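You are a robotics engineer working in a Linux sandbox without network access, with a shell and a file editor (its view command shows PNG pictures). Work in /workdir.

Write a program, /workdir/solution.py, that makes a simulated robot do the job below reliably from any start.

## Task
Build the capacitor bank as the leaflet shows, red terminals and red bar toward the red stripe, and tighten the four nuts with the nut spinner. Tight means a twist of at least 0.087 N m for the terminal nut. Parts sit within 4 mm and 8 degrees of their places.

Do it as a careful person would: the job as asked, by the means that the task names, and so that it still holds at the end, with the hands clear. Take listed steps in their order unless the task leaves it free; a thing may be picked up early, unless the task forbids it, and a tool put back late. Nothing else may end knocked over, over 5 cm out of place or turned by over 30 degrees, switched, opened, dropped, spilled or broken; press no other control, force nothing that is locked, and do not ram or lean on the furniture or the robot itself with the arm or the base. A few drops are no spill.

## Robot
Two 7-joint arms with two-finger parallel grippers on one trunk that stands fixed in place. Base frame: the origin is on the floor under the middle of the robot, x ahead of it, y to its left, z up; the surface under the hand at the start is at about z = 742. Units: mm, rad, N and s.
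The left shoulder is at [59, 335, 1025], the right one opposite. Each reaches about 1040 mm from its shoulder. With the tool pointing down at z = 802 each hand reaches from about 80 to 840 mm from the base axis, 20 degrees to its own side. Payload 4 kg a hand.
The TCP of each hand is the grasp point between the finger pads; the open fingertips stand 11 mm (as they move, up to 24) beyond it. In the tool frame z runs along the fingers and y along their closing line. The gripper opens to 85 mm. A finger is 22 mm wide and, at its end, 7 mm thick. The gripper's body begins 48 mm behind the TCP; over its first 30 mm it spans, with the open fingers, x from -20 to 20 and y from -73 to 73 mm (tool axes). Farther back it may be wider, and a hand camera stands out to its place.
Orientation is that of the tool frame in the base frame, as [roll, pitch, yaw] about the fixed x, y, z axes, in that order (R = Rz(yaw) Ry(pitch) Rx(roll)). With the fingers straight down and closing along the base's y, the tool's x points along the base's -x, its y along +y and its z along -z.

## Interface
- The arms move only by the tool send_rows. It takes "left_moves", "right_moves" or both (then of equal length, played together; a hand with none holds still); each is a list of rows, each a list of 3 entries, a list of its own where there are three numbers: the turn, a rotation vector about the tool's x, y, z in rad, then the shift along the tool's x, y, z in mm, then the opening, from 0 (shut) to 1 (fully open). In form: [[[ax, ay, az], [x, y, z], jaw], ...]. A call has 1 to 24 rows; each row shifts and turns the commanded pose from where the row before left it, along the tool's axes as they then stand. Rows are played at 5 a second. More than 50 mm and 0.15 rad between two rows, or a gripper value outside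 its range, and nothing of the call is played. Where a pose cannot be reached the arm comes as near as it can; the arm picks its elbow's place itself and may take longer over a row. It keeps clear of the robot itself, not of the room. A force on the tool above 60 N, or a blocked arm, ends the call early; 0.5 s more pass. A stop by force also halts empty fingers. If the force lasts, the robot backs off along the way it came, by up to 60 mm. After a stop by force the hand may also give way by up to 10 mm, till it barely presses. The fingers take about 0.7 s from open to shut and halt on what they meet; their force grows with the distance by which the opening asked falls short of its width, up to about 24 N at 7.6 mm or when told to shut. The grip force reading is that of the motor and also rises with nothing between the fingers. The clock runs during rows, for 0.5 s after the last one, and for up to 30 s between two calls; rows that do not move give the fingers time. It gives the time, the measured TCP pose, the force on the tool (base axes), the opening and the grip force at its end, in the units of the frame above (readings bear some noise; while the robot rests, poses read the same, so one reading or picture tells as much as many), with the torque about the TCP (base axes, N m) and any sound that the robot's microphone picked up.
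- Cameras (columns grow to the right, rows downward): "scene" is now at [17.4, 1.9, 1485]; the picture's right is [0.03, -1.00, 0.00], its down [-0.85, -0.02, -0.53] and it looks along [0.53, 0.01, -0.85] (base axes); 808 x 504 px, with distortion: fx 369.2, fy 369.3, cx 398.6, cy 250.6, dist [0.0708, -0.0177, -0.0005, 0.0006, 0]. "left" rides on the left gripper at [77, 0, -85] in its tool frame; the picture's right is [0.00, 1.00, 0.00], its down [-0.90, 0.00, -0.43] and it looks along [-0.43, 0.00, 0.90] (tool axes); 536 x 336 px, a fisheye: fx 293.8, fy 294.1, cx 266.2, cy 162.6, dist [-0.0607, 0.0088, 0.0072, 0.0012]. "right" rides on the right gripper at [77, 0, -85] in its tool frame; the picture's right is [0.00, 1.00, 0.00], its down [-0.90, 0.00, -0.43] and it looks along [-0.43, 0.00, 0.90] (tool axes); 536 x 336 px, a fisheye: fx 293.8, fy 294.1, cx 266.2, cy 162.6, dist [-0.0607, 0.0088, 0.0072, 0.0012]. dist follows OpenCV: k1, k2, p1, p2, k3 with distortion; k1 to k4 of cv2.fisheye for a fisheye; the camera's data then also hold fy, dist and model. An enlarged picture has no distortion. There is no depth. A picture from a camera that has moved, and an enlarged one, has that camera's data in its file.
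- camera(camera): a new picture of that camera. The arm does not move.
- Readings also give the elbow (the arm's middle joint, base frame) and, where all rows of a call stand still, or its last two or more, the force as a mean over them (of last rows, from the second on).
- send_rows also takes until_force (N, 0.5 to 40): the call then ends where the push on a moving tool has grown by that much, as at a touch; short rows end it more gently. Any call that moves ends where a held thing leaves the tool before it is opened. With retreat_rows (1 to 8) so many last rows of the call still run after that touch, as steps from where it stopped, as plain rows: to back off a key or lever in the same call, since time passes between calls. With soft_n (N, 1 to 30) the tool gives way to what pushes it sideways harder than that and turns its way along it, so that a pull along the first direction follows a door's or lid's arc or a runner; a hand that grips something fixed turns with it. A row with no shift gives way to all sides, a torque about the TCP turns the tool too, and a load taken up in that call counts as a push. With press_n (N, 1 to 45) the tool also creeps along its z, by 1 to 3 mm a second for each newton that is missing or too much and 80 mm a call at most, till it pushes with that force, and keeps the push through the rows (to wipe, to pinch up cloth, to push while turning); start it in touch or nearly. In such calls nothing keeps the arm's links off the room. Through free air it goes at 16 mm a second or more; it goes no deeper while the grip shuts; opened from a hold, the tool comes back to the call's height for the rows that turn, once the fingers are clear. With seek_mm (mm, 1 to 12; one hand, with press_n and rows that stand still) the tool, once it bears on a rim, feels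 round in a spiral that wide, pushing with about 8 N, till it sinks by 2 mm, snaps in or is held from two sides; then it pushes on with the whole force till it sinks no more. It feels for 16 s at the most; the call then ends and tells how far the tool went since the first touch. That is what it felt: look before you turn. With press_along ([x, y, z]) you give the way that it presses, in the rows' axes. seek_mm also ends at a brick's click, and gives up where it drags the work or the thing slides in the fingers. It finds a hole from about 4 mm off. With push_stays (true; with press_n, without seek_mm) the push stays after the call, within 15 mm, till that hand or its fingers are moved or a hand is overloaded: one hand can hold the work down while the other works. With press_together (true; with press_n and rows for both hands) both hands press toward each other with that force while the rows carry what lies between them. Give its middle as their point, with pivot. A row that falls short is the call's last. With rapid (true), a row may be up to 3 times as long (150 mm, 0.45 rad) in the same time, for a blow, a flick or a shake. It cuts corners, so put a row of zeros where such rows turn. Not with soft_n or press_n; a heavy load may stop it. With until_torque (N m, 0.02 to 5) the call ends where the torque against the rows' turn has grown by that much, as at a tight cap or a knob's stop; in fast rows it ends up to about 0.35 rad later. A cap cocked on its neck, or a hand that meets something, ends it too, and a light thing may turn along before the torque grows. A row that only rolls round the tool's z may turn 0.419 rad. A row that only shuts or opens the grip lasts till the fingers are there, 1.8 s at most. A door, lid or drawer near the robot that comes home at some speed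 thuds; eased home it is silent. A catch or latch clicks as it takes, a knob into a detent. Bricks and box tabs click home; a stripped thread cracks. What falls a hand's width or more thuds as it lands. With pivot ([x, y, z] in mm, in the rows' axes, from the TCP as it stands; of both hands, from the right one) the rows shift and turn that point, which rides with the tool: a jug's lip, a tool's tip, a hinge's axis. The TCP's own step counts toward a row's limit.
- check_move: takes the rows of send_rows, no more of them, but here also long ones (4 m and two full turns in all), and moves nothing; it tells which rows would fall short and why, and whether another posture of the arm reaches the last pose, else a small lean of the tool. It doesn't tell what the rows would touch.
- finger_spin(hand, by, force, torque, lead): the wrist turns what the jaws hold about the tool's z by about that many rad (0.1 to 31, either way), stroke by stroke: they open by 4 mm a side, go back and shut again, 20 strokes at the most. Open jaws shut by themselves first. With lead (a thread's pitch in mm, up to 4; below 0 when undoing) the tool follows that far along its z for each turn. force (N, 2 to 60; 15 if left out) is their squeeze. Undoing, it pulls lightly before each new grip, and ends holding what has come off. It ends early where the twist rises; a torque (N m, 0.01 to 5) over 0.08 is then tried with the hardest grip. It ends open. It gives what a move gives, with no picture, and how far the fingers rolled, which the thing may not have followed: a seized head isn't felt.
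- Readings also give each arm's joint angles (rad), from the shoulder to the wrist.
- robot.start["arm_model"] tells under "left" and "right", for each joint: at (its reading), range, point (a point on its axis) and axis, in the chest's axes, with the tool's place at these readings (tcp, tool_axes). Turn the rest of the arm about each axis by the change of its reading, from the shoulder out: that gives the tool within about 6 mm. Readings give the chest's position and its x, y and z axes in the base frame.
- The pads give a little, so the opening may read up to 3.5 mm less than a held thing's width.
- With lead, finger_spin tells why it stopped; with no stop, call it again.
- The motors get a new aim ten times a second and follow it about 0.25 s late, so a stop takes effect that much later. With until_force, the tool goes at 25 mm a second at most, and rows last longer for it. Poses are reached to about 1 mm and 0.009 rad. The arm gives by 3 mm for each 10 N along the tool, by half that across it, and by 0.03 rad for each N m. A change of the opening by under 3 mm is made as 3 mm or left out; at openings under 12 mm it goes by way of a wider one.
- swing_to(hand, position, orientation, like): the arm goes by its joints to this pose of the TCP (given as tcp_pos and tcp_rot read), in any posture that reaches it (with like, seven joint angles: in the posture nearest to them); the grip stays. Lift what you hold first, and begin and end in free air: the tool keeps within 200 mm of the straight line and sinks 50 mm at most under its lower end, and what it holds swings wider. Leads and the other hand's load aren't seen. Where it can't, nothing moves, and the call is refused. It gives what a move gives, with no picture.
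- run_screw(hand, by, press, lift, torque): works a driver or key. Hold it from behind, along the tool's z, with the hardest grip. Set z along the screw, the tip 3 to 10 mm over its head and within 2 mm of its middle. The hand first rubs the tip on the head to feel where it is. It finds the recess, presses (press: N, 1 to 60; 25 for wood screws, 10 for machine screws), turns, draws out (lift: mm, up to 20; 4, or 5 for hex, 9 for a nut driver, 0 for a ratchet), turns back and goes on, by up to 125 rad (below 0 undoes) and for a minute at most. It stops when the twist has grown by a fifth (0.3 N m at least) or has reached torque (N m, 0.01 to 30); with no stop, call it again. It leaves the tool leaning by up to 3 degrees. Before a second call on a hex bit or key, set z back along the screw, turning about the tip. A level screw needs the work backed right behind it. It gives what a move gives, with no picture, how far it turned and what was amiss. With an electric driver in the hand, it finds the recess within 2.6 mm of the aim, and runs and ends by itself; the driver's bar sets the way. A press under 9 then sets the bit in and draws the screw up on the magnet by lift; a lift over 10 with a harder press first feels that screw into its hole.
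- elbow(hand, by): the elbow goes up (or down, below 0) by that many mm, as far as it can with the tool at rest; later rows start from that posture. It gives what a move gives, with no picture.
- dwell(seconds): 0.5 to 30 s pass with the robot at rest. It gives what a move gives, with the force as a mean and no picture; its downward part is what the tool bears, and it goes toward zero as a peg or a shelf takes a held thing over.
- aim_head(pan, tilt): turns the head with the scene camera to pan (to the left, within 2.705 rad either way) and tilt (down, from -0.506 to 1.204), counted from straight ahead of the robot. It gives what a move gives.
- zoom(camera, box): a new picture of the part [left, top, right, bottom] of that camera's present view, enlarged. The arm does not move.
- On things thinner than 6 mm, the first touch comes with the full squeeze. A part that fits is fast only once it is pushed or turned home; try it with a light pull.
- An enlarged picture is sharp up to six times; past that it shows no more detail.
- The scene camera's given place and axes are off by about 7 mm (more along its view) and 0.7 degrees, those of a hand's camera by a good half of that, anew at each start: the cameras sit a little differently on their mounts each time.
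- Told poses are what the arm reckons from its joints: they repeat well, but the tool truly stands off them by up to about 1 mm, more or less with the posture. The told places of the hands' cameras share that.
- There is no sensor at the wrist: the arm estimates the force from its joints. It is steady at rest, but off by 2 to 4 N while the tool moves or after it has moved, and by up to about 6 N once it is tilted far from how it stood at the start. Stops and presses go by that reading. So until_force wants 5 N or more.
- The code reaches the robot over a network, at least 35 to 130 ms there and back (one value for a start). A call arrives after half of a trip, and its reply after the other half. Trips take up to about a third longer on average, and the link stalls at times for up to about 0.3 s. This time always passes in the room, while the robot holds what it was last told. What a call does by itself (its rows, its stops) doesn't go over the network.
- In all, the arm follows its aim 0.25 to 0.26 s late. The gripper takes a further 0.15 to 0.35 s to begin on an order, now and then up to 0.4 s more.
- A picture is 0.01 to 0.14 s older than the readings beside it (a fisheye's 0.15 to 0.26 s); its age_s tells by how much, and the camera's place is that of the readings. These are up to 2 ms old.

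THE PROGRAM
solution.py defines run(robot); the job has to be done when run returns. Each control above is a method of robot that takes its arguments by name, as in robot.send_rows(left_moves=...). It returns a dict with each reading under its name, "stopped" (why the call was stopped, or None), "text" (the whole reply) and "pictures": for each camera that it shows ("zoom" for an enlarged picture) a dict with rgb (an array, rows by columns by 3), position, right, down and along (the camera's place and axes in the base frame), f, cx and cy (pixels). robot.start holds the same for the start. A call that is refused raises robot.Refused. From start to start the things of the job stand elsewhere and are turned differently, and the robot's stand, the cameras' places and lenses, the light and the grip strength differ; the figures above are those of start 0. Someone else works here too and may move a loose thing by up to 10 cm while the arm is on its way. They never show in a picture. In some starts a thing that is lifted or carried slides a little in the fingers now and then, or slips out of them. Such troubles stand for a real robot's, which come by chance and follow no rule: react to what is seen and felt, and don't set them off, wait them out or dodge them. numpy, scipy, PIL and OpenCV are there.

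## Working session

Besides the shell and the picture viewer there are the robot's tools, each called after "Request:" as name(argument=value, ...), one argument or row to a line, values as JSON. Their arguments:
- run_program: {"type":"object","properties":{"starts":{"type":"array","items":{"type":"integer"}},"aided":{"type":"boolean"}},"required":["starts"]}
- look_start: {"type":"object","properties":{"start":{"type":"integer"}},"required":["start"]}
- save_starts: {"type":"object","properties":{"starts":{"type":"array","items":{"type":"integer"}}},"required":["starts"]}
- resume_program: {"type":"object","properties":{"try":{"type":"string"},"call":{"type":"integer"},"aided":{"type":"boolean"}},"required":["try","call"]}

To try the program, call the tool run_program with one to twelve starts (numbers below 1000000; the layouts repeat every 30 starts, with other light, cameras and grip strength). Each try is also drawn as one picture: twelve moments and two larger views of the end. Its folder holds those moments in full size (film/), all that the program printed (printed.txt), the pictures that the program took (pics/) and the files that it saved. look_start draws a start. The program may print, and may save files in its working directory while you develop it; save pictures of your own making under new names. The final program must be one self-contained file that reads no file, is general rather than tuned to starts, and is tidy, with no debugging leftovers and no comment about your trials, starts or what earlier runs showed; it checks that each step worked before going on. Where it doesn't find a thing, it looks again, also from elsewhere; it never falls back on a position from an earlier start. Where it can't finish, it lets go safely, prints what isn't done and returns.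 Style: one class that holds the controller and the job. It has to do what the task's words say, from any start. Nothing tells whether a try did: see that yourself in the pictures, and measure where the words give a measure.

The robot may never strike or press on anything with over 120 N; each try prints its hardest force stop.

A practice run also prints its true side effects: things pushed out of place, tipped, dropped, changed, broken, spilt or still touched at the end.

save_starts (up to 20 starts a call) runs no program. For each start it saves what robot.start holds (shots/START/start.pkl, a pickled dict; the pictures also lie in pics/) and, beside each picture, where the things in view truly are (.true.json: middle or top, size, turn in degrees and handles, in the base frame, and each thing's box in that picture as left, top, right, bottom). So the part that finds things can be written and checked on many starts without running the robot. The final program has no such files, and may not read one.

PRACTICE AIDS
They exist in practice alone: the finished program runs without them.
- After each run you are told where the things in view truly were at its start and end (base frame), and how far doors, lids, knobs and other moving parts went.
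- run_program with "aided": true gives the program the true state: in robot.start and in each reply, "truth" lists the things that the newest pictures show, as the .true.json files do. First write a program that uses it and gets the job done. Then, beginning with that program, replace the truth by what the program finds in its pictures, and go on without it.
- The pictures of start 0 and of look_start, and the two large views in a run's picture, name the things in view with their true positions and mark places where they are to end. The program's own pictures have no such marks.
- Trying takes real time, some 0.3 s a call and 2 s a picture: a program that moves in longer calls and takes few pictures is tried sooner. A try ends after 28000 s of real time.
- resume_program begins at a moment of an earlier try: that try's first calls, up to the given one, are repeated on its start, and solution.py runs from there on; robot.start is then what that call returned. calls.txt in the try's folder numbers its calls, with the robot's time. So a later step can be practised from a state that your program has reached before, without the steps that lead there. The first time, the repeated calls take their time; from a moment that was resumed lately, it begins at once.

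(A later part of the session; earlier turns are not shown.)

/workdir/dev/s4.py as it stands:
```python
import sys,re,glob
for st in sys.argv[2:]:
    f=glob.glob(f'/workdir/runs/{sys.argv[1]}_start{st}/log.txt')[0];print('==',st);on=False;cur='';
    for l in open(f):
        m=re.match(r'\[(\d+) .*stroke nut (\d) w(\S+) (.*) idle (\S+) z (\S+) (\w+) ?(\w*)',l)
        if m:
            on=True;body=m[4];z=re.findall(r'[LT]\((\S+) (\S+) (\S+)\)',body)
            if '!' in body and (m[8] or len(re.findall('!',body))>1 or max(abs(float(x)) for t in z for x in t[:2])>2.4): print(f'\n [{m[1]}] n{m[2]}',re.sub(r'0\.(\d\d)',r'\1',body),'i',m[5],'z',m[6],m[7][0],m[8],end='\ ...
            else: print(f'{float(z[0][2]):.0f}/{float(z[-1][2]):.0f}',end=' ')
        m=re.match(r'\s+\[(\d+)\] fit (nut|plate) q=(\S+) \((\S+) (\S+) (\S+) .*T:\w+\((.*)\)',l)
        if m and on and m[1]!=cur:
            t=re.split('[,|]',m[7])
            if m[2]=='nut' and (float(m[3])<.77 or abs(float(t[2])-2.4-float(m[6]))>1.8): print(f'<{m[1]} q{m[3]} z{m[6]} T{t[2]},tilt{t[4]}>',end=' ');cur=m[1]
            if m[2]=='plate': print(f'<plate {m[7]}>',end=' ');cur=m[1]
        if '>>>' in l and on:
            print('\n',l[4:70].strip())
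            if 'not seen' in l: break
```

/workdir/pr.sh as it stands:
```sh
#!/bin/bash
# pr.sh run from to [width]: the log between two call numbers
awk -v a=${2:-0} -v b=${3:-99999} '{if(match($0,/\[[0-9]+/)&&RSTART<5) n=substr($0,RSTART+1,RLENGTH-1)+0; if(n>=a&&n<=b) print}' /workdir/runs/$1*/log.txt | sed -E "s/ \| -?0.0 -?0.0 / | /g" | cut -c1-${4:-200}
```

```bash
cd /workdir && ./pr.sh 021_start154 370 500 200 | grep -v "truth" | cut -c1-190| head -70; grep -E "stroke|>>>" runs/021_start154/log.txt | tail -5 | cut -c1-330
```

```text
   [370] fit nut q=1.00 (483.4 -37.0 758.0 | -90.8) d=(-0.3 -0.2 0.0 | 0.1) T:nut(484,-37,760|-91,0)
[370 t657 r1205] plan nut 3 -> [0.59, <left (-1.5 -0.8 25.1 | 180.0 0.0 30.0) -> (422.8 226.7 867.6 | 180.0 0.0 -20.8)>]
   [375] fit nut q=1.00 (484.2 -37.4 758.0 | -90.8) d=(0.4 0.7 0.0 | -0.0) T:nut(484,-37,760|-91,0)
[377 t669 r1222] approach left (483.3 -35.9 783.1 | 180.0 0.0 -60.8) -> -0.28 F [0.4, 0.3, -1.2] w 18.0
[379 t671 r1226] grip left 0 -> 10.00 F [0.3, 0.1, -0.9] w 10.0
   [380] send_rows {} => ['stopped in row 2 (left hand): the held thing left the tool'] start_nut/fetch/pick/move
[381 t674 r1231] grip left 20.00 -> 20.00 F [0.4, 0.9, -0.9] w 20.0
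>>> Trouble: the nut 3 has slipped out of the left hand
[384 t687 r1248] clear_hands -> None
   [388] candidates plate at [446. 252.]: 0.84(441,236,741|-112) 0.66(455,270,741|-112) 0.60(441,190,741|-108) plate(446,252,756|-111,0)
   [388] fit plate q=0.88 (446.2 251.8 741.6 | -110.8) d=(0.1 -0.0 0.0 | -0.0) T:plate(446,252,756|-111,0)
[388 t691 r1256] sight left plate [446.26 251.83 741.56] -> True
   [392] candidates nut at [484. -37.]: nut(447,285,842|39,0) nut(446,219,842|40,0) nut(493,-32,755|-61,90) nut(483,-79,760|-91,0)
   [392] candidates fallen nut at [484. -37.]: 1.01(494,-30,749|0) 0.81(427,-140,741|0) 0.80(466,-73,749|0) 0.80(468,37,749|0) 0.79(379,-98,741|0) nut(447,285,842|39,0) nut(446,219,842|40,0)
   [396] candidates nut at [494. -30.]: 0.79(495,-31,749|0) nut(447,285,842|39,0) nut(446,219,842|40,0) nut(493,-32,755|-61,90) nut(483,-79,760|-91,0)
   [396] candidates fallen nut at [494. -30.]: 1.00(493,-34,749|0) nut(447,285,842|39,0) nut(446,219,842|40,0) nut(493,-32,755|-61,90) nut(483,-79,760|-91,0)
   [396] fit nut q=0.30 (495.0 -32.0 749.6 | 30.8) d=(-0.8 -0.2 0.0 | 30.8) T:nut(493,-32,755|-61,90)
[396 t705 r1277] examine left nut 3 [494.22 -30.43 749.56] -> True
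[396 t705 r1277] sight left nut 3 [484.22 -37.43 741.56] -> True
[400 t716 r1293] survey nut 3 holder -> None plate(446,251|-110) holder(483,-16|-90) nut 3(493,-34|0) leaflet(664,32|-89) spinner(400,-260|-4) 
>>> Trouble: neither hand can get at the nut 3
[400 t716 r1308] clear_hands -> None
   [404] candidates plate at [446. 252.]: 0.83(441,236,741|-112) 0.67(455,270,741|-112) plate(446,252,756|-111,0)
   [404] fit plate q=0.88 (446.1 251.9 741.6 | -110.8) d=(-0.1 -0.1 0.0 | -0.0) T:plate(446,252,756|-111,0)
[404 t736 r1334] sight left plate [446.21 251.79 741.56] -> True
   [408] candidates nut at [494. -35.]: nut(447,285,842|39,0) nut(446,219,842|40,0) nut(493,-32,755|-61,90) nut(483,-79,760|-91,0)
   [408] candidates fallen nut at [494. -35.]: 1.02(494,-30,749|0) 0.80(437,-138,741|0) 0.80(388,-97,741|0) 0.79(466,-51,749|0) 0.79(444,-143,741|0) nut(447,285,842|39,0) nut(446,219,842|40,
   [412] candidates nut at [495. -31.]: 0.77(496,-32,749|0) nut(447,285,842|39,0) nut(446,219,842|40,0) nut(493,-32,755|-61,90) nut(483,-79,760|-91,0)
   [412] candidates fallen nut at [495. -31.]: 0.97(493,-31,749|0) nut(447,285,842|39,0) nut(446,219,842|40,0) nut(493,-32,755|-61,90) nut(483,-79,760|-91,0)
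   [412] fit nut q=0.33 (494.9 -32.2 749.6 | 6.8) d=(-1.5 0.0 0.0 | 6.8) T:nut(493,-32,755|-61,90)
[412 t751 r1356] examine left nut 3 [494.82 -30.83 749.56] -> True
[412 t751 r1356] sight left nut 3 [493.82 -34.83 749.56] -> True
[416 t762 r1374] survey nut 3 holder -> None plate(446,251|-110) holder(483,-16|-90) nut 3(493,-31|0) leaflet(664,32|-89) spinner(402,-260|-4) 
[423 t804 r1442] approach left (493.4 -31.2 775.5 | -180.0 0.0 -150.0) -> 0.66 F [-0.7, 1.3, -0.7] w 20.0
[426 t807 r1447] grip left 0 -> 11.50 F [0.8, 0.3, 0.4] w 11.5
[427 t808 r1450] check_hold left -> (-0.0 -0.0 26.0 | 180.0 0.0 -150.0)
[427 t808 r1450] pick nut 3 <left (0.0 -0.0 26.0 | -180.0 0.0 -150.0) -> (372.9 77.1 775.6 | 131.5 -11.3 -144.9)> -> None
[430 t814 r1462] check_hold left -> (-0.0 -0.0 26.0 | 180.0 0.0 -150.0)
[432 t817 r1467] approach left (372.9 77.1 769.6 | 131.5 -11.3 -144.9) 6 2 -> -0.12 F [0.5, -0.7, 0.9] w 11.5
[433 t819 r1470] grip left 25.50 -> 25.50 F [-0.2, 0.1, 2.6] w 25.5
[434 t820 r1471] put_down left (358.9 91.1 758.7 | 39.6 32.5 12.0) -> None
[434 t820 r1471] relocate nut 3 12 ways -> None
   [438] candidates nut at [359.  90.]: nut(447,285,842|39,0) nut(446,219,842|40,0) nut(356,85,747|-60,90) nut(482,-79,760|-91,0)
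   [438] candidates fallen nut at [359.  90.]: 1.02(353,84,741|0) 0.81(381,193,741|0) 0.79(477,122,741|0) nut(447,285,842|39,0) nut(446,219,842|40,0) nut(356,85,747|-60,90) nut(482,-79,760|-
   [442] candidates nut at [354.  84.]: nut(447,285,842|39,0) nut(446,219,842|40,0) nut(356,85,747|-60,90) nut(482,-79,760|-91,0)
   [442] candidates fallen nut at [354.  84.]: 1.02(354,84,741|0) nut(447,285,842|39,0) nut(446,219,842|40,0) nut(356,85,747|-60,90) nut(482,-79,760|-91,0)
[442 t834 r1492] examine left nut 3 [353.83  84.35 741.56] -> True
[442 t834 r1492] sight left nut 3 [358.83  90.35 741.56] -> True
[446 t844 r1507] survey nut 3 holder -> None plate(446,251|-110) holder(483,-16|-90) nut 3(354,84|0) leaflet(664,32|-89) spinner(402,-258|-4) 
[454 t871 r1549] approach left (354.4 85.0 767.5 | 180.0 0.0 30.0) -> 0.05 F [0.3, 0.3, -0.4] w 20.5
[456 t874 r1552] grip left 0 -> 11.50 F [0.1, 0.4, -0.2] w 11.5
[457 t875 r1555] check_hold left -> (0.0 -0.0 26.0 | 180.0 0.0 30.0)
[457 t875 r1555] pick nut 3 <left (-0.0 0.0 26.0 | 180.0 0.0 30.0) -> (372.9 107.1 775.6 | -131.5 11.3 35.1)> -> None
[460 t880 r1565] check_hold left -> (0.0 -0.0 26.0 | 180.0 0.0 30.0)
[462 t883 r1570] approach left (372.9 107.1 769.6 | -131.5 11.3 35.1) 6 2 -> -0.13 F [-0.1, -0.8, 1.3] w 11.5
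[463 t885 r1572] grip left 25.50 -> 25.50 F [-0.7, -0.2, 2.5] w 25.5
[464 t886 r1574] put_down left (358.9 121.1 758.7 | 39.6 32.5 12.0) -> None
[464 t886 r1574] relocate nut 3 12 ways -> None
   [468] candidates nut at [359. 121.]: 0.83(359,117,741|0) nut(447,285,842|39,0) nut(446,219,842|40,0) nut(360,119,747|-60,90) nut(482,-79,760|-91,0)
   [468] candidates fallen nut at [359. 121.]: 1.02(358,118,741|0) 0.81(283,26,741|0) 0.81(237,90,741|0) 0.78(291,17,741|0) 0.78(385,195,749|0) 0.76(456,170,749|0) nut(447,285,842|39,0) nut(
   [472] candidates nut at [360. 118.]: nut(447,285,842|39,0) nut(446,219,842|40,0) nut(360,119,747|-60,90) nut(482,-79,760|-91,0)
   [472] candidates fallen nut at [360. 118.]: 1.02(358,119,741|0) nut(447,285,842|39,0) nut(446,219,842|40,0) nut(360,119,747|-60,90) nut(482,-79,760|-91,0)
[472 t898 r1589] examine left nut 3 [359.5  117.97 741.56] -> True
[472 t898 r1589] sight left nut 3 [358.5  120.97 741.56] -> True
[476 t908 r1602] survey nut 3 holder -> None plate(446,251|-110) holder(483,-16|-90) nut 3(358,119|0) leaflet(664,32|-89) spinner(400,-258|-4) 
[482 t939 r1653] approach left (358.1 119.6 767.5 | 180.0 0.0 60.0) -> -0.14 F [1.1, -0.4, 0.4] w 20.5
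[484 t941 r1657] grip left 0 -> 11.50 F [0.0, -0.6, -0.4] w 11.5
[485 t943 r1659] check_hold left -> (0.0 -0.0 26.0 | 180.0 0.0 60.0)
[485 t943 r1659] pick nut 3 <left (-0.0 0.0 26.0 | 180.0 0.0 60.0) -> (372.9 77.1 775.6 | -131.5 -11.3 54.9)> -> None
   [487] send_rows {} => ['heard: thud'] start_nut/fetch/relocate/put_down/travel/release/grip
[1193 t2251 r4892] stroke nut 4 w1.6 L(-0.9 0.3 -4.2) T(3.3 -6.0 -11.8) idle 0.19 z 836.7 True 
[1205 t2273 r4971] stroke nut 4 w1.0 L(-0.8 -0.3 -5.6) T(-1.9 -0.4 -9.5)@4.88! 0.16 0.18 0.15 0.18 0.14 0.12 0.23 0.29 idle 0.19 z 835.3 True TIGHT
>>> Trouble: the plate or the nut 1 or the nut 4 is not seen in its place
>>> Trouble: the plate or the nut 1 or the nut 4 is not seen in its place
>>> Not done: straightening the capacitor 1; straightening the capacitor 2
```

```bash
cd /workdir && ./pr.sh 021_start150 195 236 220 | grep -v "truth\|plate" | cut -c1-220| head -30; ./pr.sh 021_start157 268 400 220 | grep -v "truth\|plate\|survey\|clear_h" | cut -c1-200| head -48
```

```text
   [196] candidates red bar at [663. 118.]: 0.97(634,203,740|108) red bar(637,203,755|107,0)
   [196] fit red bar q=0.00 (663.0 120.2 742.0 | 105.1) d=(1.8 -0.3 0.0 | -0.2) T:red bar(637,203,755|107,0)
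   [196] fit red bar q=0.00 (663.0 120.2 742.0 | -74.9) d=(-1.8 0.3 0.0 | -0.2) T:red bar(637,203,755|107,0)
   [196] fit red bar q=1.00 (636.4 203.3 740.5 | 107.6) d=(-0.7 -2.1 0.0 | -0.4) T:red bar(637,203,755|107,0)
[196 t352 r583] sight left red bar [663.21 118.32 742.  ] -> True
[196 t352 r583] plan red bar -> [0.36, <left (0.0 -5.2 36.8 | 180.0 0.0 0.0) -> (449.7 29.6 867.6 | 180.0 0.0 -26.2)>]
   [201] fit red bar q=0.78 (637.3 203.1 740.5 | 107.6) d=(-0.5 -0.7 0.0 | -0.0) T:red bar(637,203,755|107,0)
[203 t365 r599] approach left (642.2 204.6 777.3 | 180.0 0.0 107.6) -> -0.38 F [1.2, 0.9, -0.8] w 16.0
[205 t368 r603] grip left 0 -> 2.30 F [-0.4, -0.6, 1.1] w 2.3
   [206] send_rows {} => ['stopped in row 3 (left hand): the held thing left the tool'] install/fetch/pick/move
[207 t371 r609] grip left 12.30 -> 12.10 F [-3.2, 0.8, -0.9] w 12.1
>>> Trouble: the red bar has slipped out of the left hand
[210 t380 r618] clear_hands -> None
   [218] candidates red bar at [637. 203.]: red bar(614,196,744|109,114)
   [218] fit red bar q=0.40 (628.0 198.8 740.5 | 103.7) d=(-1.0 10.2 0.0 | -4.2) T:red bar(614,196,744|109,114)
   [218] fit red bar q=0.34 (628.4 199.8 740.5 | -65.0) d=(0.2 -9.4 0.0 | 7.2) T:red bar(614,196,744|109,114)
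   [218] candidates fallen red bar at [637. 203.]: 0.93(624,197,740|-164) red bar(614,196,744|109,114)
   [222] candidates red bar at [624. 198.]: red bar(614,196,744|109,114)
   [222] candidates fallen red bar at [624. 198.]: 0.98(623,198,740|-160) red bar(614,196,744|109,114)
[222 t400 r647] examine left red bar [624.37 197.85 740.51] -> True
[222 t400 r647] sight left red bar [637.37 202.85 740.51] -> True
[231 t432 r688] approach left (603.5 191.6 766.7 | 180.0 10.0 -160.0) -> 1.39 F [-1.4, 0.1, -1.1] w 32.0
[235 t436 r694] grip left 0 -> 19.90 F [-0.9, 0.2, -1.2] w 19.9
>>> Trouble: the fingers did not get hold of the red bar
[236 t438 r697] grip left 29.90 -> 30.00 F [-0.8, 0.3, -1.3] w 30.0
[268 t472 r780] grip left 13.70 -> 14.00 F [-1.4, 0.4, -1.2] w 14.0
>>> Trouble: the blue bar has slipped out of the left hand
   [279] candidates blue bar at [ 334. -135.]: blue bar(345,-141,749|74,90)
   [279] fit blue bar q=0.45 (331.7 -135.3 741.5 | 82.0) d=(-0.5 2.0 0.0 | 6.4) T:blue bar(345,-141,749|74,90)
   [279] fit blue bar q=0.37 (340.3 -140.3 741.5 | -100.7) d=(3.2 7.5 0.0 | 3.7) T:blue bar(345,-141,749|74,90)
   [279] candidates fallen blue bar at [ 334. -135.]: 1.02(332,-136,741|-15) blue bar(345,-141,749|74,90)
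   [283] candidates blue bar at [ 333. -136.]: 0.61(337,-135,741|72) blue bar(345,-141,749|74,90)
   [283] candidates fallen blue bar at [ 333. -136.]: 1.01(331,-137,741|-15) blue bar(345,-141,749|74,90)
   [283] fit blue bar q=0.32 (330.0 -135.0 741.5 | 70.3) d=(-2.1 7.5 0.0 | -1.7) T:blue bar(345,-141,749|74,90)
   [283] fit blue bar q=0.34 (340.4 -136.6 741.5 | -103.8) d=(0.4 2.8 0.0 | 4.2) T:blue bar(345,-141,749|74,90)
[283 t504 r829] examine left blue bar [ 332.83 -136.34  741.49] -> True
[283 t504 r829] sight left blue bar [ 333.83 -135.34  741.49] -> True
[292 t533 r873] approach left (352.2 -143.2 767.7 | 180.0 10.0 -16.0) -> -0.45 F [0.1, 1.6, 0.4] w 32.0
[297 t538 r880] grip left 0 -> 19.10 F [-0.3, 1.2, 0.4] w 19.1
[298 t539 r883] check_hold left -> (-16.3 -0.0 29.5 | -180.0 10.0 0.0)
[298 t539 r883] pick blue bar <left (21.2 0.0 26.2 | 180.0 10.0 0.0) -> (488.8 -60.0 775.2 | 180.0 -62.0 0.0)> -> None
[301 t548 r902] check_hold left -> (-16.3 -0.0 29.5 | -180.0 10.0 0.0)
[303 t550 r908] approach left (488.8 -60.0 769.2 | 180.0 -62.0 0.0) 6 2 -> 0.30 F [0.6, 1.3, -0.5] w 18.9
[304 t552 r911] grip left 33.10 -> 33.60 F [-0.1, 2.0, -1.0] w 33.6
[305 t553 r912] put_down left (507.2 -60.0 747.0 | 0.0 -72.0 0.0) -> None
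[305 t553 r912] relocate blue bar 24 ways -> None
   [309] candidates blue bar at [507. -60.]: 0.87(498,-58,741|88) blue bar(499,-60,755|90,0)
   [309] fit blue bar q=0.04 (508.8 -59.3 741.5 | -0.3) d=(1.4 0.5 0.0 | -0.4) T:blue bar(499,-60,755|90,0)
   [309] fit blue bar q=0.04 (508.7 -61.1 741.5 | 179.7) d=(-1.4 1.3 0.0 | -0.4) T:blue bar(499,-60,755|90,0)
   [309] fit blue bar q=1.00 (499.8 -59.1 741.5 | 90.2) d=(-0.3 -1.5 0.0 | 2.2) T:blue bar(499,-60,755|90,0)
[309 t562 r929] sight left blue bar [507.33 -59.78 741.49] -> True
[309 t562 r929] plan blue bar -> [0.57, <left (-0.0 -5.2 36.8 | 180.0 0.0 180.0) -> (371.2 148.9 868.6 | 180.0 0.0 -5.8)>]
   [314] fit blue bar q=0.94 (499.7 -59.0 741.5 | 90.0) d=(0.1 0.1 0.0 | -0.2) T:blue bar(499,-60,755|90,0)
[316 t576 r950] approach left (504.9 -59.0 778.3 | -180.0 0.0 -90.0) -> -0.67 F [-0.8, 3.7, -0.3] w 15.6
[321 t582 r958] grip left 0 -> 2.30 F [0.5, 1.6, 0.1] w 2.3
   [322] send_rows {} => ['stopped in row 3 (left hand): the held thing left the tool'] install/fetch/pick/move
[323 t584 r963] grip left 12.30 -> 12.00 F [-2.4, 2.7, -0.5] w 12.0
>>> Trouble: the blue bar has slipped out of the left hand
   [334] candidates blue bar at [499. -59.]: 0.93(497,-58,741|92) blue bar(498,-60,755|90,0)
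   [334] fit blue bar q=0.98 (498.8 -58.7 741.5 | 90.0) d=(0.5 0.2 0.0 | -0.0) T:blue bar(498,-60,755|90,0)
[334 t608 r998] sight left blue bar [498.98 -59.15 741.49] -> True
[334 t608 r998] plan blue bar -> [0.57, <left (-0.0 -5.2 36.8 | 180.0 0.0 180.0) -> (371.2 149.1 868.6 | 180.0 0.0 -5.8)>]
   [339] fit blue bar q=0.95 (498.3 -58.6 741.5 | 89.9) d=(0.0 0.4 0.0 | -0.1) T:blue bar(498,-60,755|90,0)
[342 t624 r1019] approach left (503.5 -58.6 778.3 | -180.0 0.0 -90.1) -> -0.17 F [0.8, 0.9, 1.4] w 16.1
[347 t628 r1026] grip left 0 -> 3.70 F [-0.3, 1.4, -1.8] w 3.7
[349 t631 r1030] grip left 13.70 -> 14.00 F [-0.2, 3.1, -1.4] w 14.0
>>> Trouble: the blue bar has slipped out of the left hand
   [360] candidates blue bar at [499. -59.]: 0.96(503,-58,741|92) blue bar(505,-59,755|91,0)
   [360] fit blue bar q=0.99 (505.9 -58.4 741.5 | 90.7) d=(1.0 -7.2 0.0 | 1.3) T:blue bar(505,-59,755|91,0)
[360 t656 r1061] sight left blue bar [498.64 -59.36 741.49] -> True
[360 t656 r1061] plan blue bar -> [0.57, <left (-0.0 -5.2 36.8 | 180.0 0.0 180.0) -> (371.2 148.9 868.6 | 180.0 0.0 -5.8)>]
   [365] fit blue bar q=0.96 (505.5 -58.2 741.5 | 90.6) d=(0.2 0.4 0.0 | -0.1) T:blue bar(505,-59,755|91,0)
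[369 t673 r1085] approach left (510.7 -58.1 778.3 | 180.0 0.0 -89.4) -> -0.27 F [-1.3, 0.6, 0.2] w 16.8
```

```bash
cd /workdir && ./pr.sh 021_start151 180 215 220 | grep -v "truth\|plate" | cut -c1-190| head -16; ./pr.sh 021_start152 212 245 220 | grep -v "truth\|plate\|survey\|clear_h" | cut -c1-190| head -14;  ./pr.sh 021_start161 483 500 220 | grep -v "truth\|plate\|survey" | cut -c1-190| head -14; grep -h "approach" runs/021*/log.txt | awk '{for(i=1;i<=NF;i++) if($i=="->" && $(i-1) ~ /\)$/) printf "%d\n", $(i+1)+100.5}' | sort -n | uniq -c | tr '\n' ' '
```

```text
   [183] candidates red bar at [278. 158.]: 1.02(277,157,741|64) red bar(277,156,755|65,0)
   [183] fit red bar q=0.86 (277.2 156.4 742.0 | -115.4) d=(1.7 -0.0 0.0 | 0.6) T:red bar(277,156,755|65,0)
[183 t296 r515] sight left red bar [278. 158. 742.] -> True
[183 t296 r515] plan red bar -> [0.60, <left (0.0 -5.2 36.8 | 180.0 0.0 0.0) -> (389.1 78.8 868.2 | -180.0 0.0 -99.9)>]
   [188] fit red bar q=0.72 (277.5 157.2 742.0 | -115.4) d=(-0.8 -0.1 0.0 | 0.0) T:red bar(277,156,755|65,0)
[190 t305 r527] approach left (272.8 159.4 778.8 | -180.0 0.0 -115.4) -> 13.72 F [-0.3, -0.3, 1.8] w 16.0
>>> Trouble: the fingers met something on their way to the red bar
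[193 t318 r545] clear_hands -> None
   [201] candidates red bar at [277. 157.]: 1.01(276,158,741|64) red bar(277,156,755|65,0)
   [201] fit red bar q=0.84 (277.2 156.8 742.0 | -115.5) d=(0.4 -0.1 0.0 | -0.1) T:red bar(277,156,755|65,0)
   [201] fit red bar q=0.99 (277.3 156.8 742.0 | 64.6) d=(-0.5 0.0 0.0 | -0.1) T:red bar(277,156,755|65,0)
[201 t328 r562] sight left red bar [277.48 157.19 742.  ] -> True
[201 t328 r562] plan red bar -> [0.53, <left (-0.0 -5.2 36.8 | 180.0 0.0 180.0) -> (389.2 79.2 868.2 | 180.0 0.0 80.2)>]
   [206] fit red bar q=0.84 (277.3 157.1 742.0 | 64.5) d=(0.3 0.1 0.0 | -0.0) T:red bar(277,156,755|65,0)
[211 t347 r587] approach left (282.0 154.9 778.8 | -180.0 0.0 -115.5) -> -0.58 F [-1.1, -0.2, 1.3] w 16.0
[213 t350 r590] grip left 0 -> 3.70 F [-1.0, -0.2, 1.0] w 3.7
   [214] candidates blue bar at [486. -64.]: 1.02(489,-67,741|96) blue bar(490,-67,755|96,0)
   [214] fit blue bar q=0.86 (490.4 -66.4 742.0 | -83.7) d=(2.9 4.1 0.0 | 0.3) T:blue bar(490,-67,755|96,0)
[214 t337 r587] sight left blue bar [486. -64. 742.] -> True
[214 t337 r588] plan blue bar -> [0.59, <left (0.0 -5.2 36.8 | 180.0 0.0 0.0) -> (383.7 154.6 868.4 | 180.0 0.0 -87.0)>]
   [219] fit blue bar q=0.72 (490.1 -66.4 742.0 | -83.7) d=(-0.0 -0.3 0.0 | 0.0) T:blue bar(490,-67,755|96,0)
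[221 t353 r607] approach left (484.9 -67.0 778.8 | 180.0 0.0 -83.7) -> 14.02 F [1.7, 0.3, 1.5] w 15.9
>>> Trouble: the fingers met something on their way to the blue bar
   [232] candidates blue bar at [490. -66.]: 0.93(489,-65,741|96) blue bar(490,-67,755|96,0)
   [232] fit blue bar q=0.76 (490.3 -66.3 742.0 | -83.7) d=(-0.0 0.2 0.0 | -0.0) T:blue bar(490,-67,755|96,0)
   [232] fit blue bar q=0.98 (490.3 -66.3 742.0 | 96.3) d=(0.0 -0.2 0.0 | -0.0) T:blue bar(490,-67,755|96,0)
[232 t376 r640] sight left blue bar [490.08 -66.41 742.  ] -> True
[232 t376 r640] plan blue bar -> [0.54, <left (-0.0 -5.2 36.8 | 180.0 0.0 180.0) -> (383.8 155.1 868.4 | 180.0 0.0 93.1)>]
   [237] fit blue bar q=0.83 (490.1 -66.6 742.0 | 96.3) d=(-0.2 0.2 0.0 | -0.0) T:blue bar(490,-67,755|96,0)
[239 t391 r658] approach left (495.3 -66.0 778.8 | 180.0 0.0 -83.7) -> -1.08 F [-1.2, -1.1, -1.6] w 15.9
[483 t769 r1514] grip right 0 -> 27.10 F [1.3, 0.6, 0.4] w 27.1
   [486] fit spinner q=0.92 (535.9 -200.1 799.0 | 0.0 13.4 16.8) d=(-0.3 0.1 0.2 | 0.0 11.2 0.0) T:spinner(555,-194,800|16,1)
[486 t772 r1520] check_hold right -> (-0.3 -0.1 13.4 | -180.0 -11.2 -0.0) [131.45  -0.12  39.43]
[486 t772 r1520] pick spinner <right (0.0 0.0 13.5 | 180.0 0.0 0.0) -> (366.6 -326.2 1030.0 | -180.0 0.0 -100.0)> -> None
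   [491] fit spinner q=0.83 (413.1 -65.3 1030.3 | 177.4 74.8 77.5) d=(0.0 0.5 -1.4 | -0.1 4.2 0.5) T:spinner(412,-68,1010|-102,88)
[491 t786 r1547] check_hold right -> (-0.5 -0.5 14.7 | -180.0 -15.4 -0.6) [128.96  -1.8   50.36]
>>> Trouble: the left hand did not arrive (out of reach)
      2 98      57 99     130 100      28 101       1 102       9 103      40 104       9 105       1 107       2 114       1 121       1 142 
```

```bash
cd /workdir && python3 dev/s4.py 021 161 159 160 | cut -c1-260; for s in 151 156 161; do grep MARK runs/021_start$s/log.txt | sed -n '12,15p' | cut -c10-70 | tr '\n' ';'; echo; done; grep -o "'name': 'terminal nut'[^}]*}" -r runs/01[3-7]*/printed.txt | head -2
```

```text
== 161
1/-9 -0/-1 -1/-1 <591 q1.00 z841.1 T840,tilt0> -1/-8 <610 q1.00 z840.8 T839,tilt0> -2/-8 <630 q1.00 z839.9 T839,tilt0> -3/-8 <650 q1.00 z838.6 T838,tilt0> 
 [672] n1 L(-1.0 0.5 -3.4) T(2.1 -0.0 -8.1)@3.50! 40 29 15 14 23 12 35 36 i 0.07 z 838.5 F TIGHT
   -9/-9 0/-9 
 [717] n2 L(-1.1 0.6 -0.0) T(1.8 -0.3 -0.3)@1.69! 01 11 -02 -03 03 T(-3.5 2.3 -0.7)@5.41! -02 05 -00 05 -05 i 0.00 z 841.7 F 
   <721 q1.00 z841.7 T842,tilt0> 1/-8 <742 q0.97 z841.7 T841,tilt0> 
 [781] n2 L(0.5 -0.2 -1.0) T(1.7 -0.2 -8.9)@1.73! 14 10 01 05 18 02 16 19 -11 00 -05 T(1.1 0.7 -8.8)@2.88! -02 02 00 14 00 T(-1.6 -0.3 -8.9)@5.41! 06 03 -05 -07 -03 i 0.01 z 840.0 T 
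   -9/-9 -2/-3 
 [812] n2 L(-1.1 1.4 -2.3) T(1.1 -0.7 -9.0)@3.65! 03 09 10 10 16 12 11 10 06 01 -04 01 T(-2.2 2.6 -8.5) i 0.00 z 839.6 F 
   <816 q1.00 z839.6 T838,tilt0> -5/-5 
 [860] n2 L(-0.1 0.3 -9.9) T(0.1 -1.0 -9.5)@3.25! 41 33 38 28 32 36 22 25 i 0.01 z 836.5 T TIGHT
   -10/-10 -1/-2 -3/-10 -3/-4 -4/-10 -4/-10 -5/-10 
 [959] n3 L(-0.6 0.2 -5.5) T(0.5 0.1 -10.2)@2.76! 28 29 26 20 11 14 26 21 i 0.03 z 836.0 T TIGHT
   <964 q0.93 z841.7 T842,tilt0> -1/-10 -1/-10 -2/-2 -2/-10 -2/-9 -9/-9 -4/-5 
 [1059] n4 L(-0.0 -0.4 -4.8) T(0.9 -1.2 -8.8)@3.55! 26 10 06 09 26 10 22 20 20 24 i 0.02 z 836.5 T TIGHT
   <plate 475,-16,756|-94,0> <1100 q1.00 z838.5 T837,tilt0> <1102 q1.00 z836.5 T837,tilt0> <plate 475,-16,756|-93,0> <1120 q1.00 z838.5 T837,tilt0> <1122 q1.00 z836.5 T837,tilt0> <plate 476,-16,756|-92,0> <1143 q1.00 z838.5 T837,tilt0> <1145 q1.00 z836.5 T837,
 The bank is built and its four nuts are tight.
== 159
0/-1 -1/-1 <608 q1.00 z841.2 T841,tilt0> -2/-9 -2/-4 -3/-10 
 [654] n1 L(-0.6 0.6 -9.7) T(-0.8 1.0 -9.7)@44! -03 -06 11 17 -06 T(0.7 -0.1 -9.9)@3.24! -13 -04 -06 01 13 T(0.2 -0.6 -9.7) i -0.01 z 836.8 T 
   
 [680] n1 L(-0.6 0.3 -9.7) T(1.7 0.1 -9.5)@1.42! 19 05 30 05 06 27 28 26 i -0.01 z 836.5 T TIGHT
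   0/-10 -0/-2 -2/-2 <715 q1.00 z840.0 T840,tilt0> -2/-3 <734 q1.00 z839.9 T839,tilt0> -3/-9 -3/-4 
 [768] n2 L(0.6 1.0 -3.9) T(-1.4 -0.9 -8.9)@3.45! 11 08 29 12 29 25 25 18 i -0.00 z 838.0 F TIGHT
   <773 q1.00 z841.6 T842,tilt0> 1/-0 0/-9 -9/-9 -2/-3 <831 q0.93 z840.3 T839,tilt0> -2/-4 <852 q1.00 z839.3 T838,tilt0> -3/-9 <873 q1.00 z838.9 T838,tilt0> 
 [896] n3 L(-1.0 -0.1 -3.8) T(-0.6 -0.2 -8.6)@3.93! 25 34 28 24 31 32 27 17 i -0.01 z 838.1 F TIGHT
   <901 q1.00 z841.6 T842,tilt0> 
 [962] n4 L(-0.8 -0.0 -8.9) T(-0.6 0.1 -9.2)@32! 15 08 23 07 09 22 07 26 24 03 11 -07 -11 T(0.5 -0.2 -9.1)@87! 08 11 04 24 17 07 25 14 21 07 00 23 20 08 09 09 02 25 -08 08 12 13 20 12 15 06 10 05 16 15 T(-0.6 0.4 -9.3) i -0.05 z 840.8 T 
   -9/-9 -1/-2 -2/-2 <984 q1.00 z840.4 T840,tilt0> -2/-3 <1005 q1.00 z839.9 T839,tilt0> -3/-10 -4/-9 
 [1048] n4 L(-0.1 0.0 -4.9) T(-0.0 0.0 -5.6)@30! -05 -04 02 -02 02 T(-0.7 -1.3 -9.5)@1.69! 21 00 03 26 11 08 07 35 06 30 27 i -0.00 z 836.6 T TIGHT
   <plate 459,-49,756|-89,0> <1089 q0.97 z836.5 T837,tilt0> <1091 q1.00 z836.6 T837,tilt0> <plate 459,-49,756|-89,0> <1098 q0.93 z838.1 T837,tilt0> <1100 q1.00 z838.0 T837,tilt0> 
 The bank is built and its four nuts are tight.
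== 160
1/-1 -0/-9 -9/-9 -2/-9 -2/-8 -9/-8 
 [705] n1 L(0.4 0.3 -2.8) T(-0.2 0.7 -3.3)@05! 05 14 -02 02 02 T(-0.9 -0.8 -8.0)@4.74! 09 08 18 30 40 57 52 23 T(-1.2 -1.3 -7.8)@5.41! 32 28 35 37 28 43 47 35 i -0.00 z 838.9 F 
   <709 q1.00 z838.9 T838,tilt0> 
 [732] n1 L(0.5 1.0 -7.9) T(-1.4 -1.0 -7.7)@5.24! 33 30 24 11 32 09 29 17 i -0.01 z 834.5 F TIGHT
   <737 q1.00 z841.5 T842,tilt0> 1/-8 1/-8 <764 q1.00 z841.5 T841,tilt0> -0/-3 <785 q1.00 z841.5 T840,tilt0> -8/-8 <806 q1.00 z834.5 T840,tilt0> -3/-4 -1/-4 <846 q1.00 z840.6 T838,tilt0> -1/-6 <874 q1.00 z840.5 T837,tilt0> 
 [896] n2 L(-0.1 0.9 -6.9) T(1.9 0.9 -6.9)@63! 36 10 25 21 25 13 12 22 i -0.00 z 834.8 F TIGHT
   3/-6 -6/-6 <934 q0.96 z835.6 T843,tilt0> 3/-6 <955 q0.93 z841.5 T842,tilt0> 2/-7 <976 q1.00 z841.5 T842,tilt0> 2/1 <997 q0.97 z841.5 T841,tilt0> -6/-6 <1018 q1.00 z835.3 T840,tilt0> 
 [1057] n3 L(0.2 1.1 -6.1) T(1.4 0.8 -5.9)@66! -07 -01 -03 08 -05 T(-1.4 -0.4 -6.0)@3.69! -03 -09 -11 -16 -11 T(-0.1 -0.9 -6.2)@4.71! 01 02 -13 02 -12 T(0.1 -0.4 -6.5)@5.13! 01 -18 -05 00 03 i 0.02 z 835.6 F 
   <1061 q1.00 z835.6 T840,tilt0> 0/-6 <1082 q1.00 z841.5 T840,tilt0> 0/-6 
 Trouble: the nut 3 would not get tight
<plate 438,-53,756|94,0> <1172 q1.00 z841.5 T839,tilt0> -1/-3 
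 [1207] n3 L(0.8 -0.6 -2.4) T(0.5 -0.8 -2.7)@45! -18 -00 02 07 07 T(-1.9 6.1 -8.5) i -0.00 z 839.3 F 
   <1211 q0.93 z839.3 T839,tilt0> -3/-4 <1230 q0.97 z838.5 T838,tilt0> 
 [1256] n3 L(-0.2 -0.0 -4.0) T(1.5 -1.1 -9.1)@3.30! 27 18 16 14 00 18 12 18 22 26 20 26 i -0.00 z 837.1 T TIGHT
   <1261 q0.90 z841.5 T842,tilt0> 1/-9 0/-9 -9/-9 -2/-9 -2/-9 -3/-9 
 [1341] n4 L(0.2 -0.1 -8.8) T(-0.6 -0.7 -9.1)@4.96! 24 18 33 47 23 27 31 25 i 0.01 z 834.5 T TIGHT
   <plate 436,-49,756|96,0> <1382 q0.61 z834.5 T854,tilt19> <1384 q0.33 z834.5 T854,tilt19> <plate 436,-49,756|96,0> <1390 q0.75 z834.5 T854,tilt19> <1392 q0.23 z834.5 T854,tilt19> <plate 436,-49,756|96,0> <1398 q0.56 z834.5 T854,tilt19> <1400 q0.21 z834.5 T85
 Trouble: the plate or the nut 1 or the nut 4 is not seen in its pl
straighten ('capacitor 2',) True call 503 t 754.1 r 1460;tighten ('nut 1',) True call 710 t 1127.2 r 2353;tighten ('nut 2',) True call 797 t 1270.3 r 2773;tighten ('nut 3',) True call 824 t 1302.4 r 2854;
straighten ('capacitor 2',) True call 465 t 731.9 r 1385;tighten ('nut 1',) True call 865 t 1435.2 r 3066;tighten ('nut 2',) True call 1005 t 1718.2 r 3846;tighten ('nut 3',) True call 1136 t 2003.2 r 4645;
straighten ('capacitor 2',) True call 465 t 732.1 r 1458;tighten ('nut 1',) True call 673 t 1166.9 r 2392;tighten ('nut 2',) True call 861 t 1537.1 r 3495;tighten ('nut 3',) True call 960 t 1776.7 r 4169;
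```

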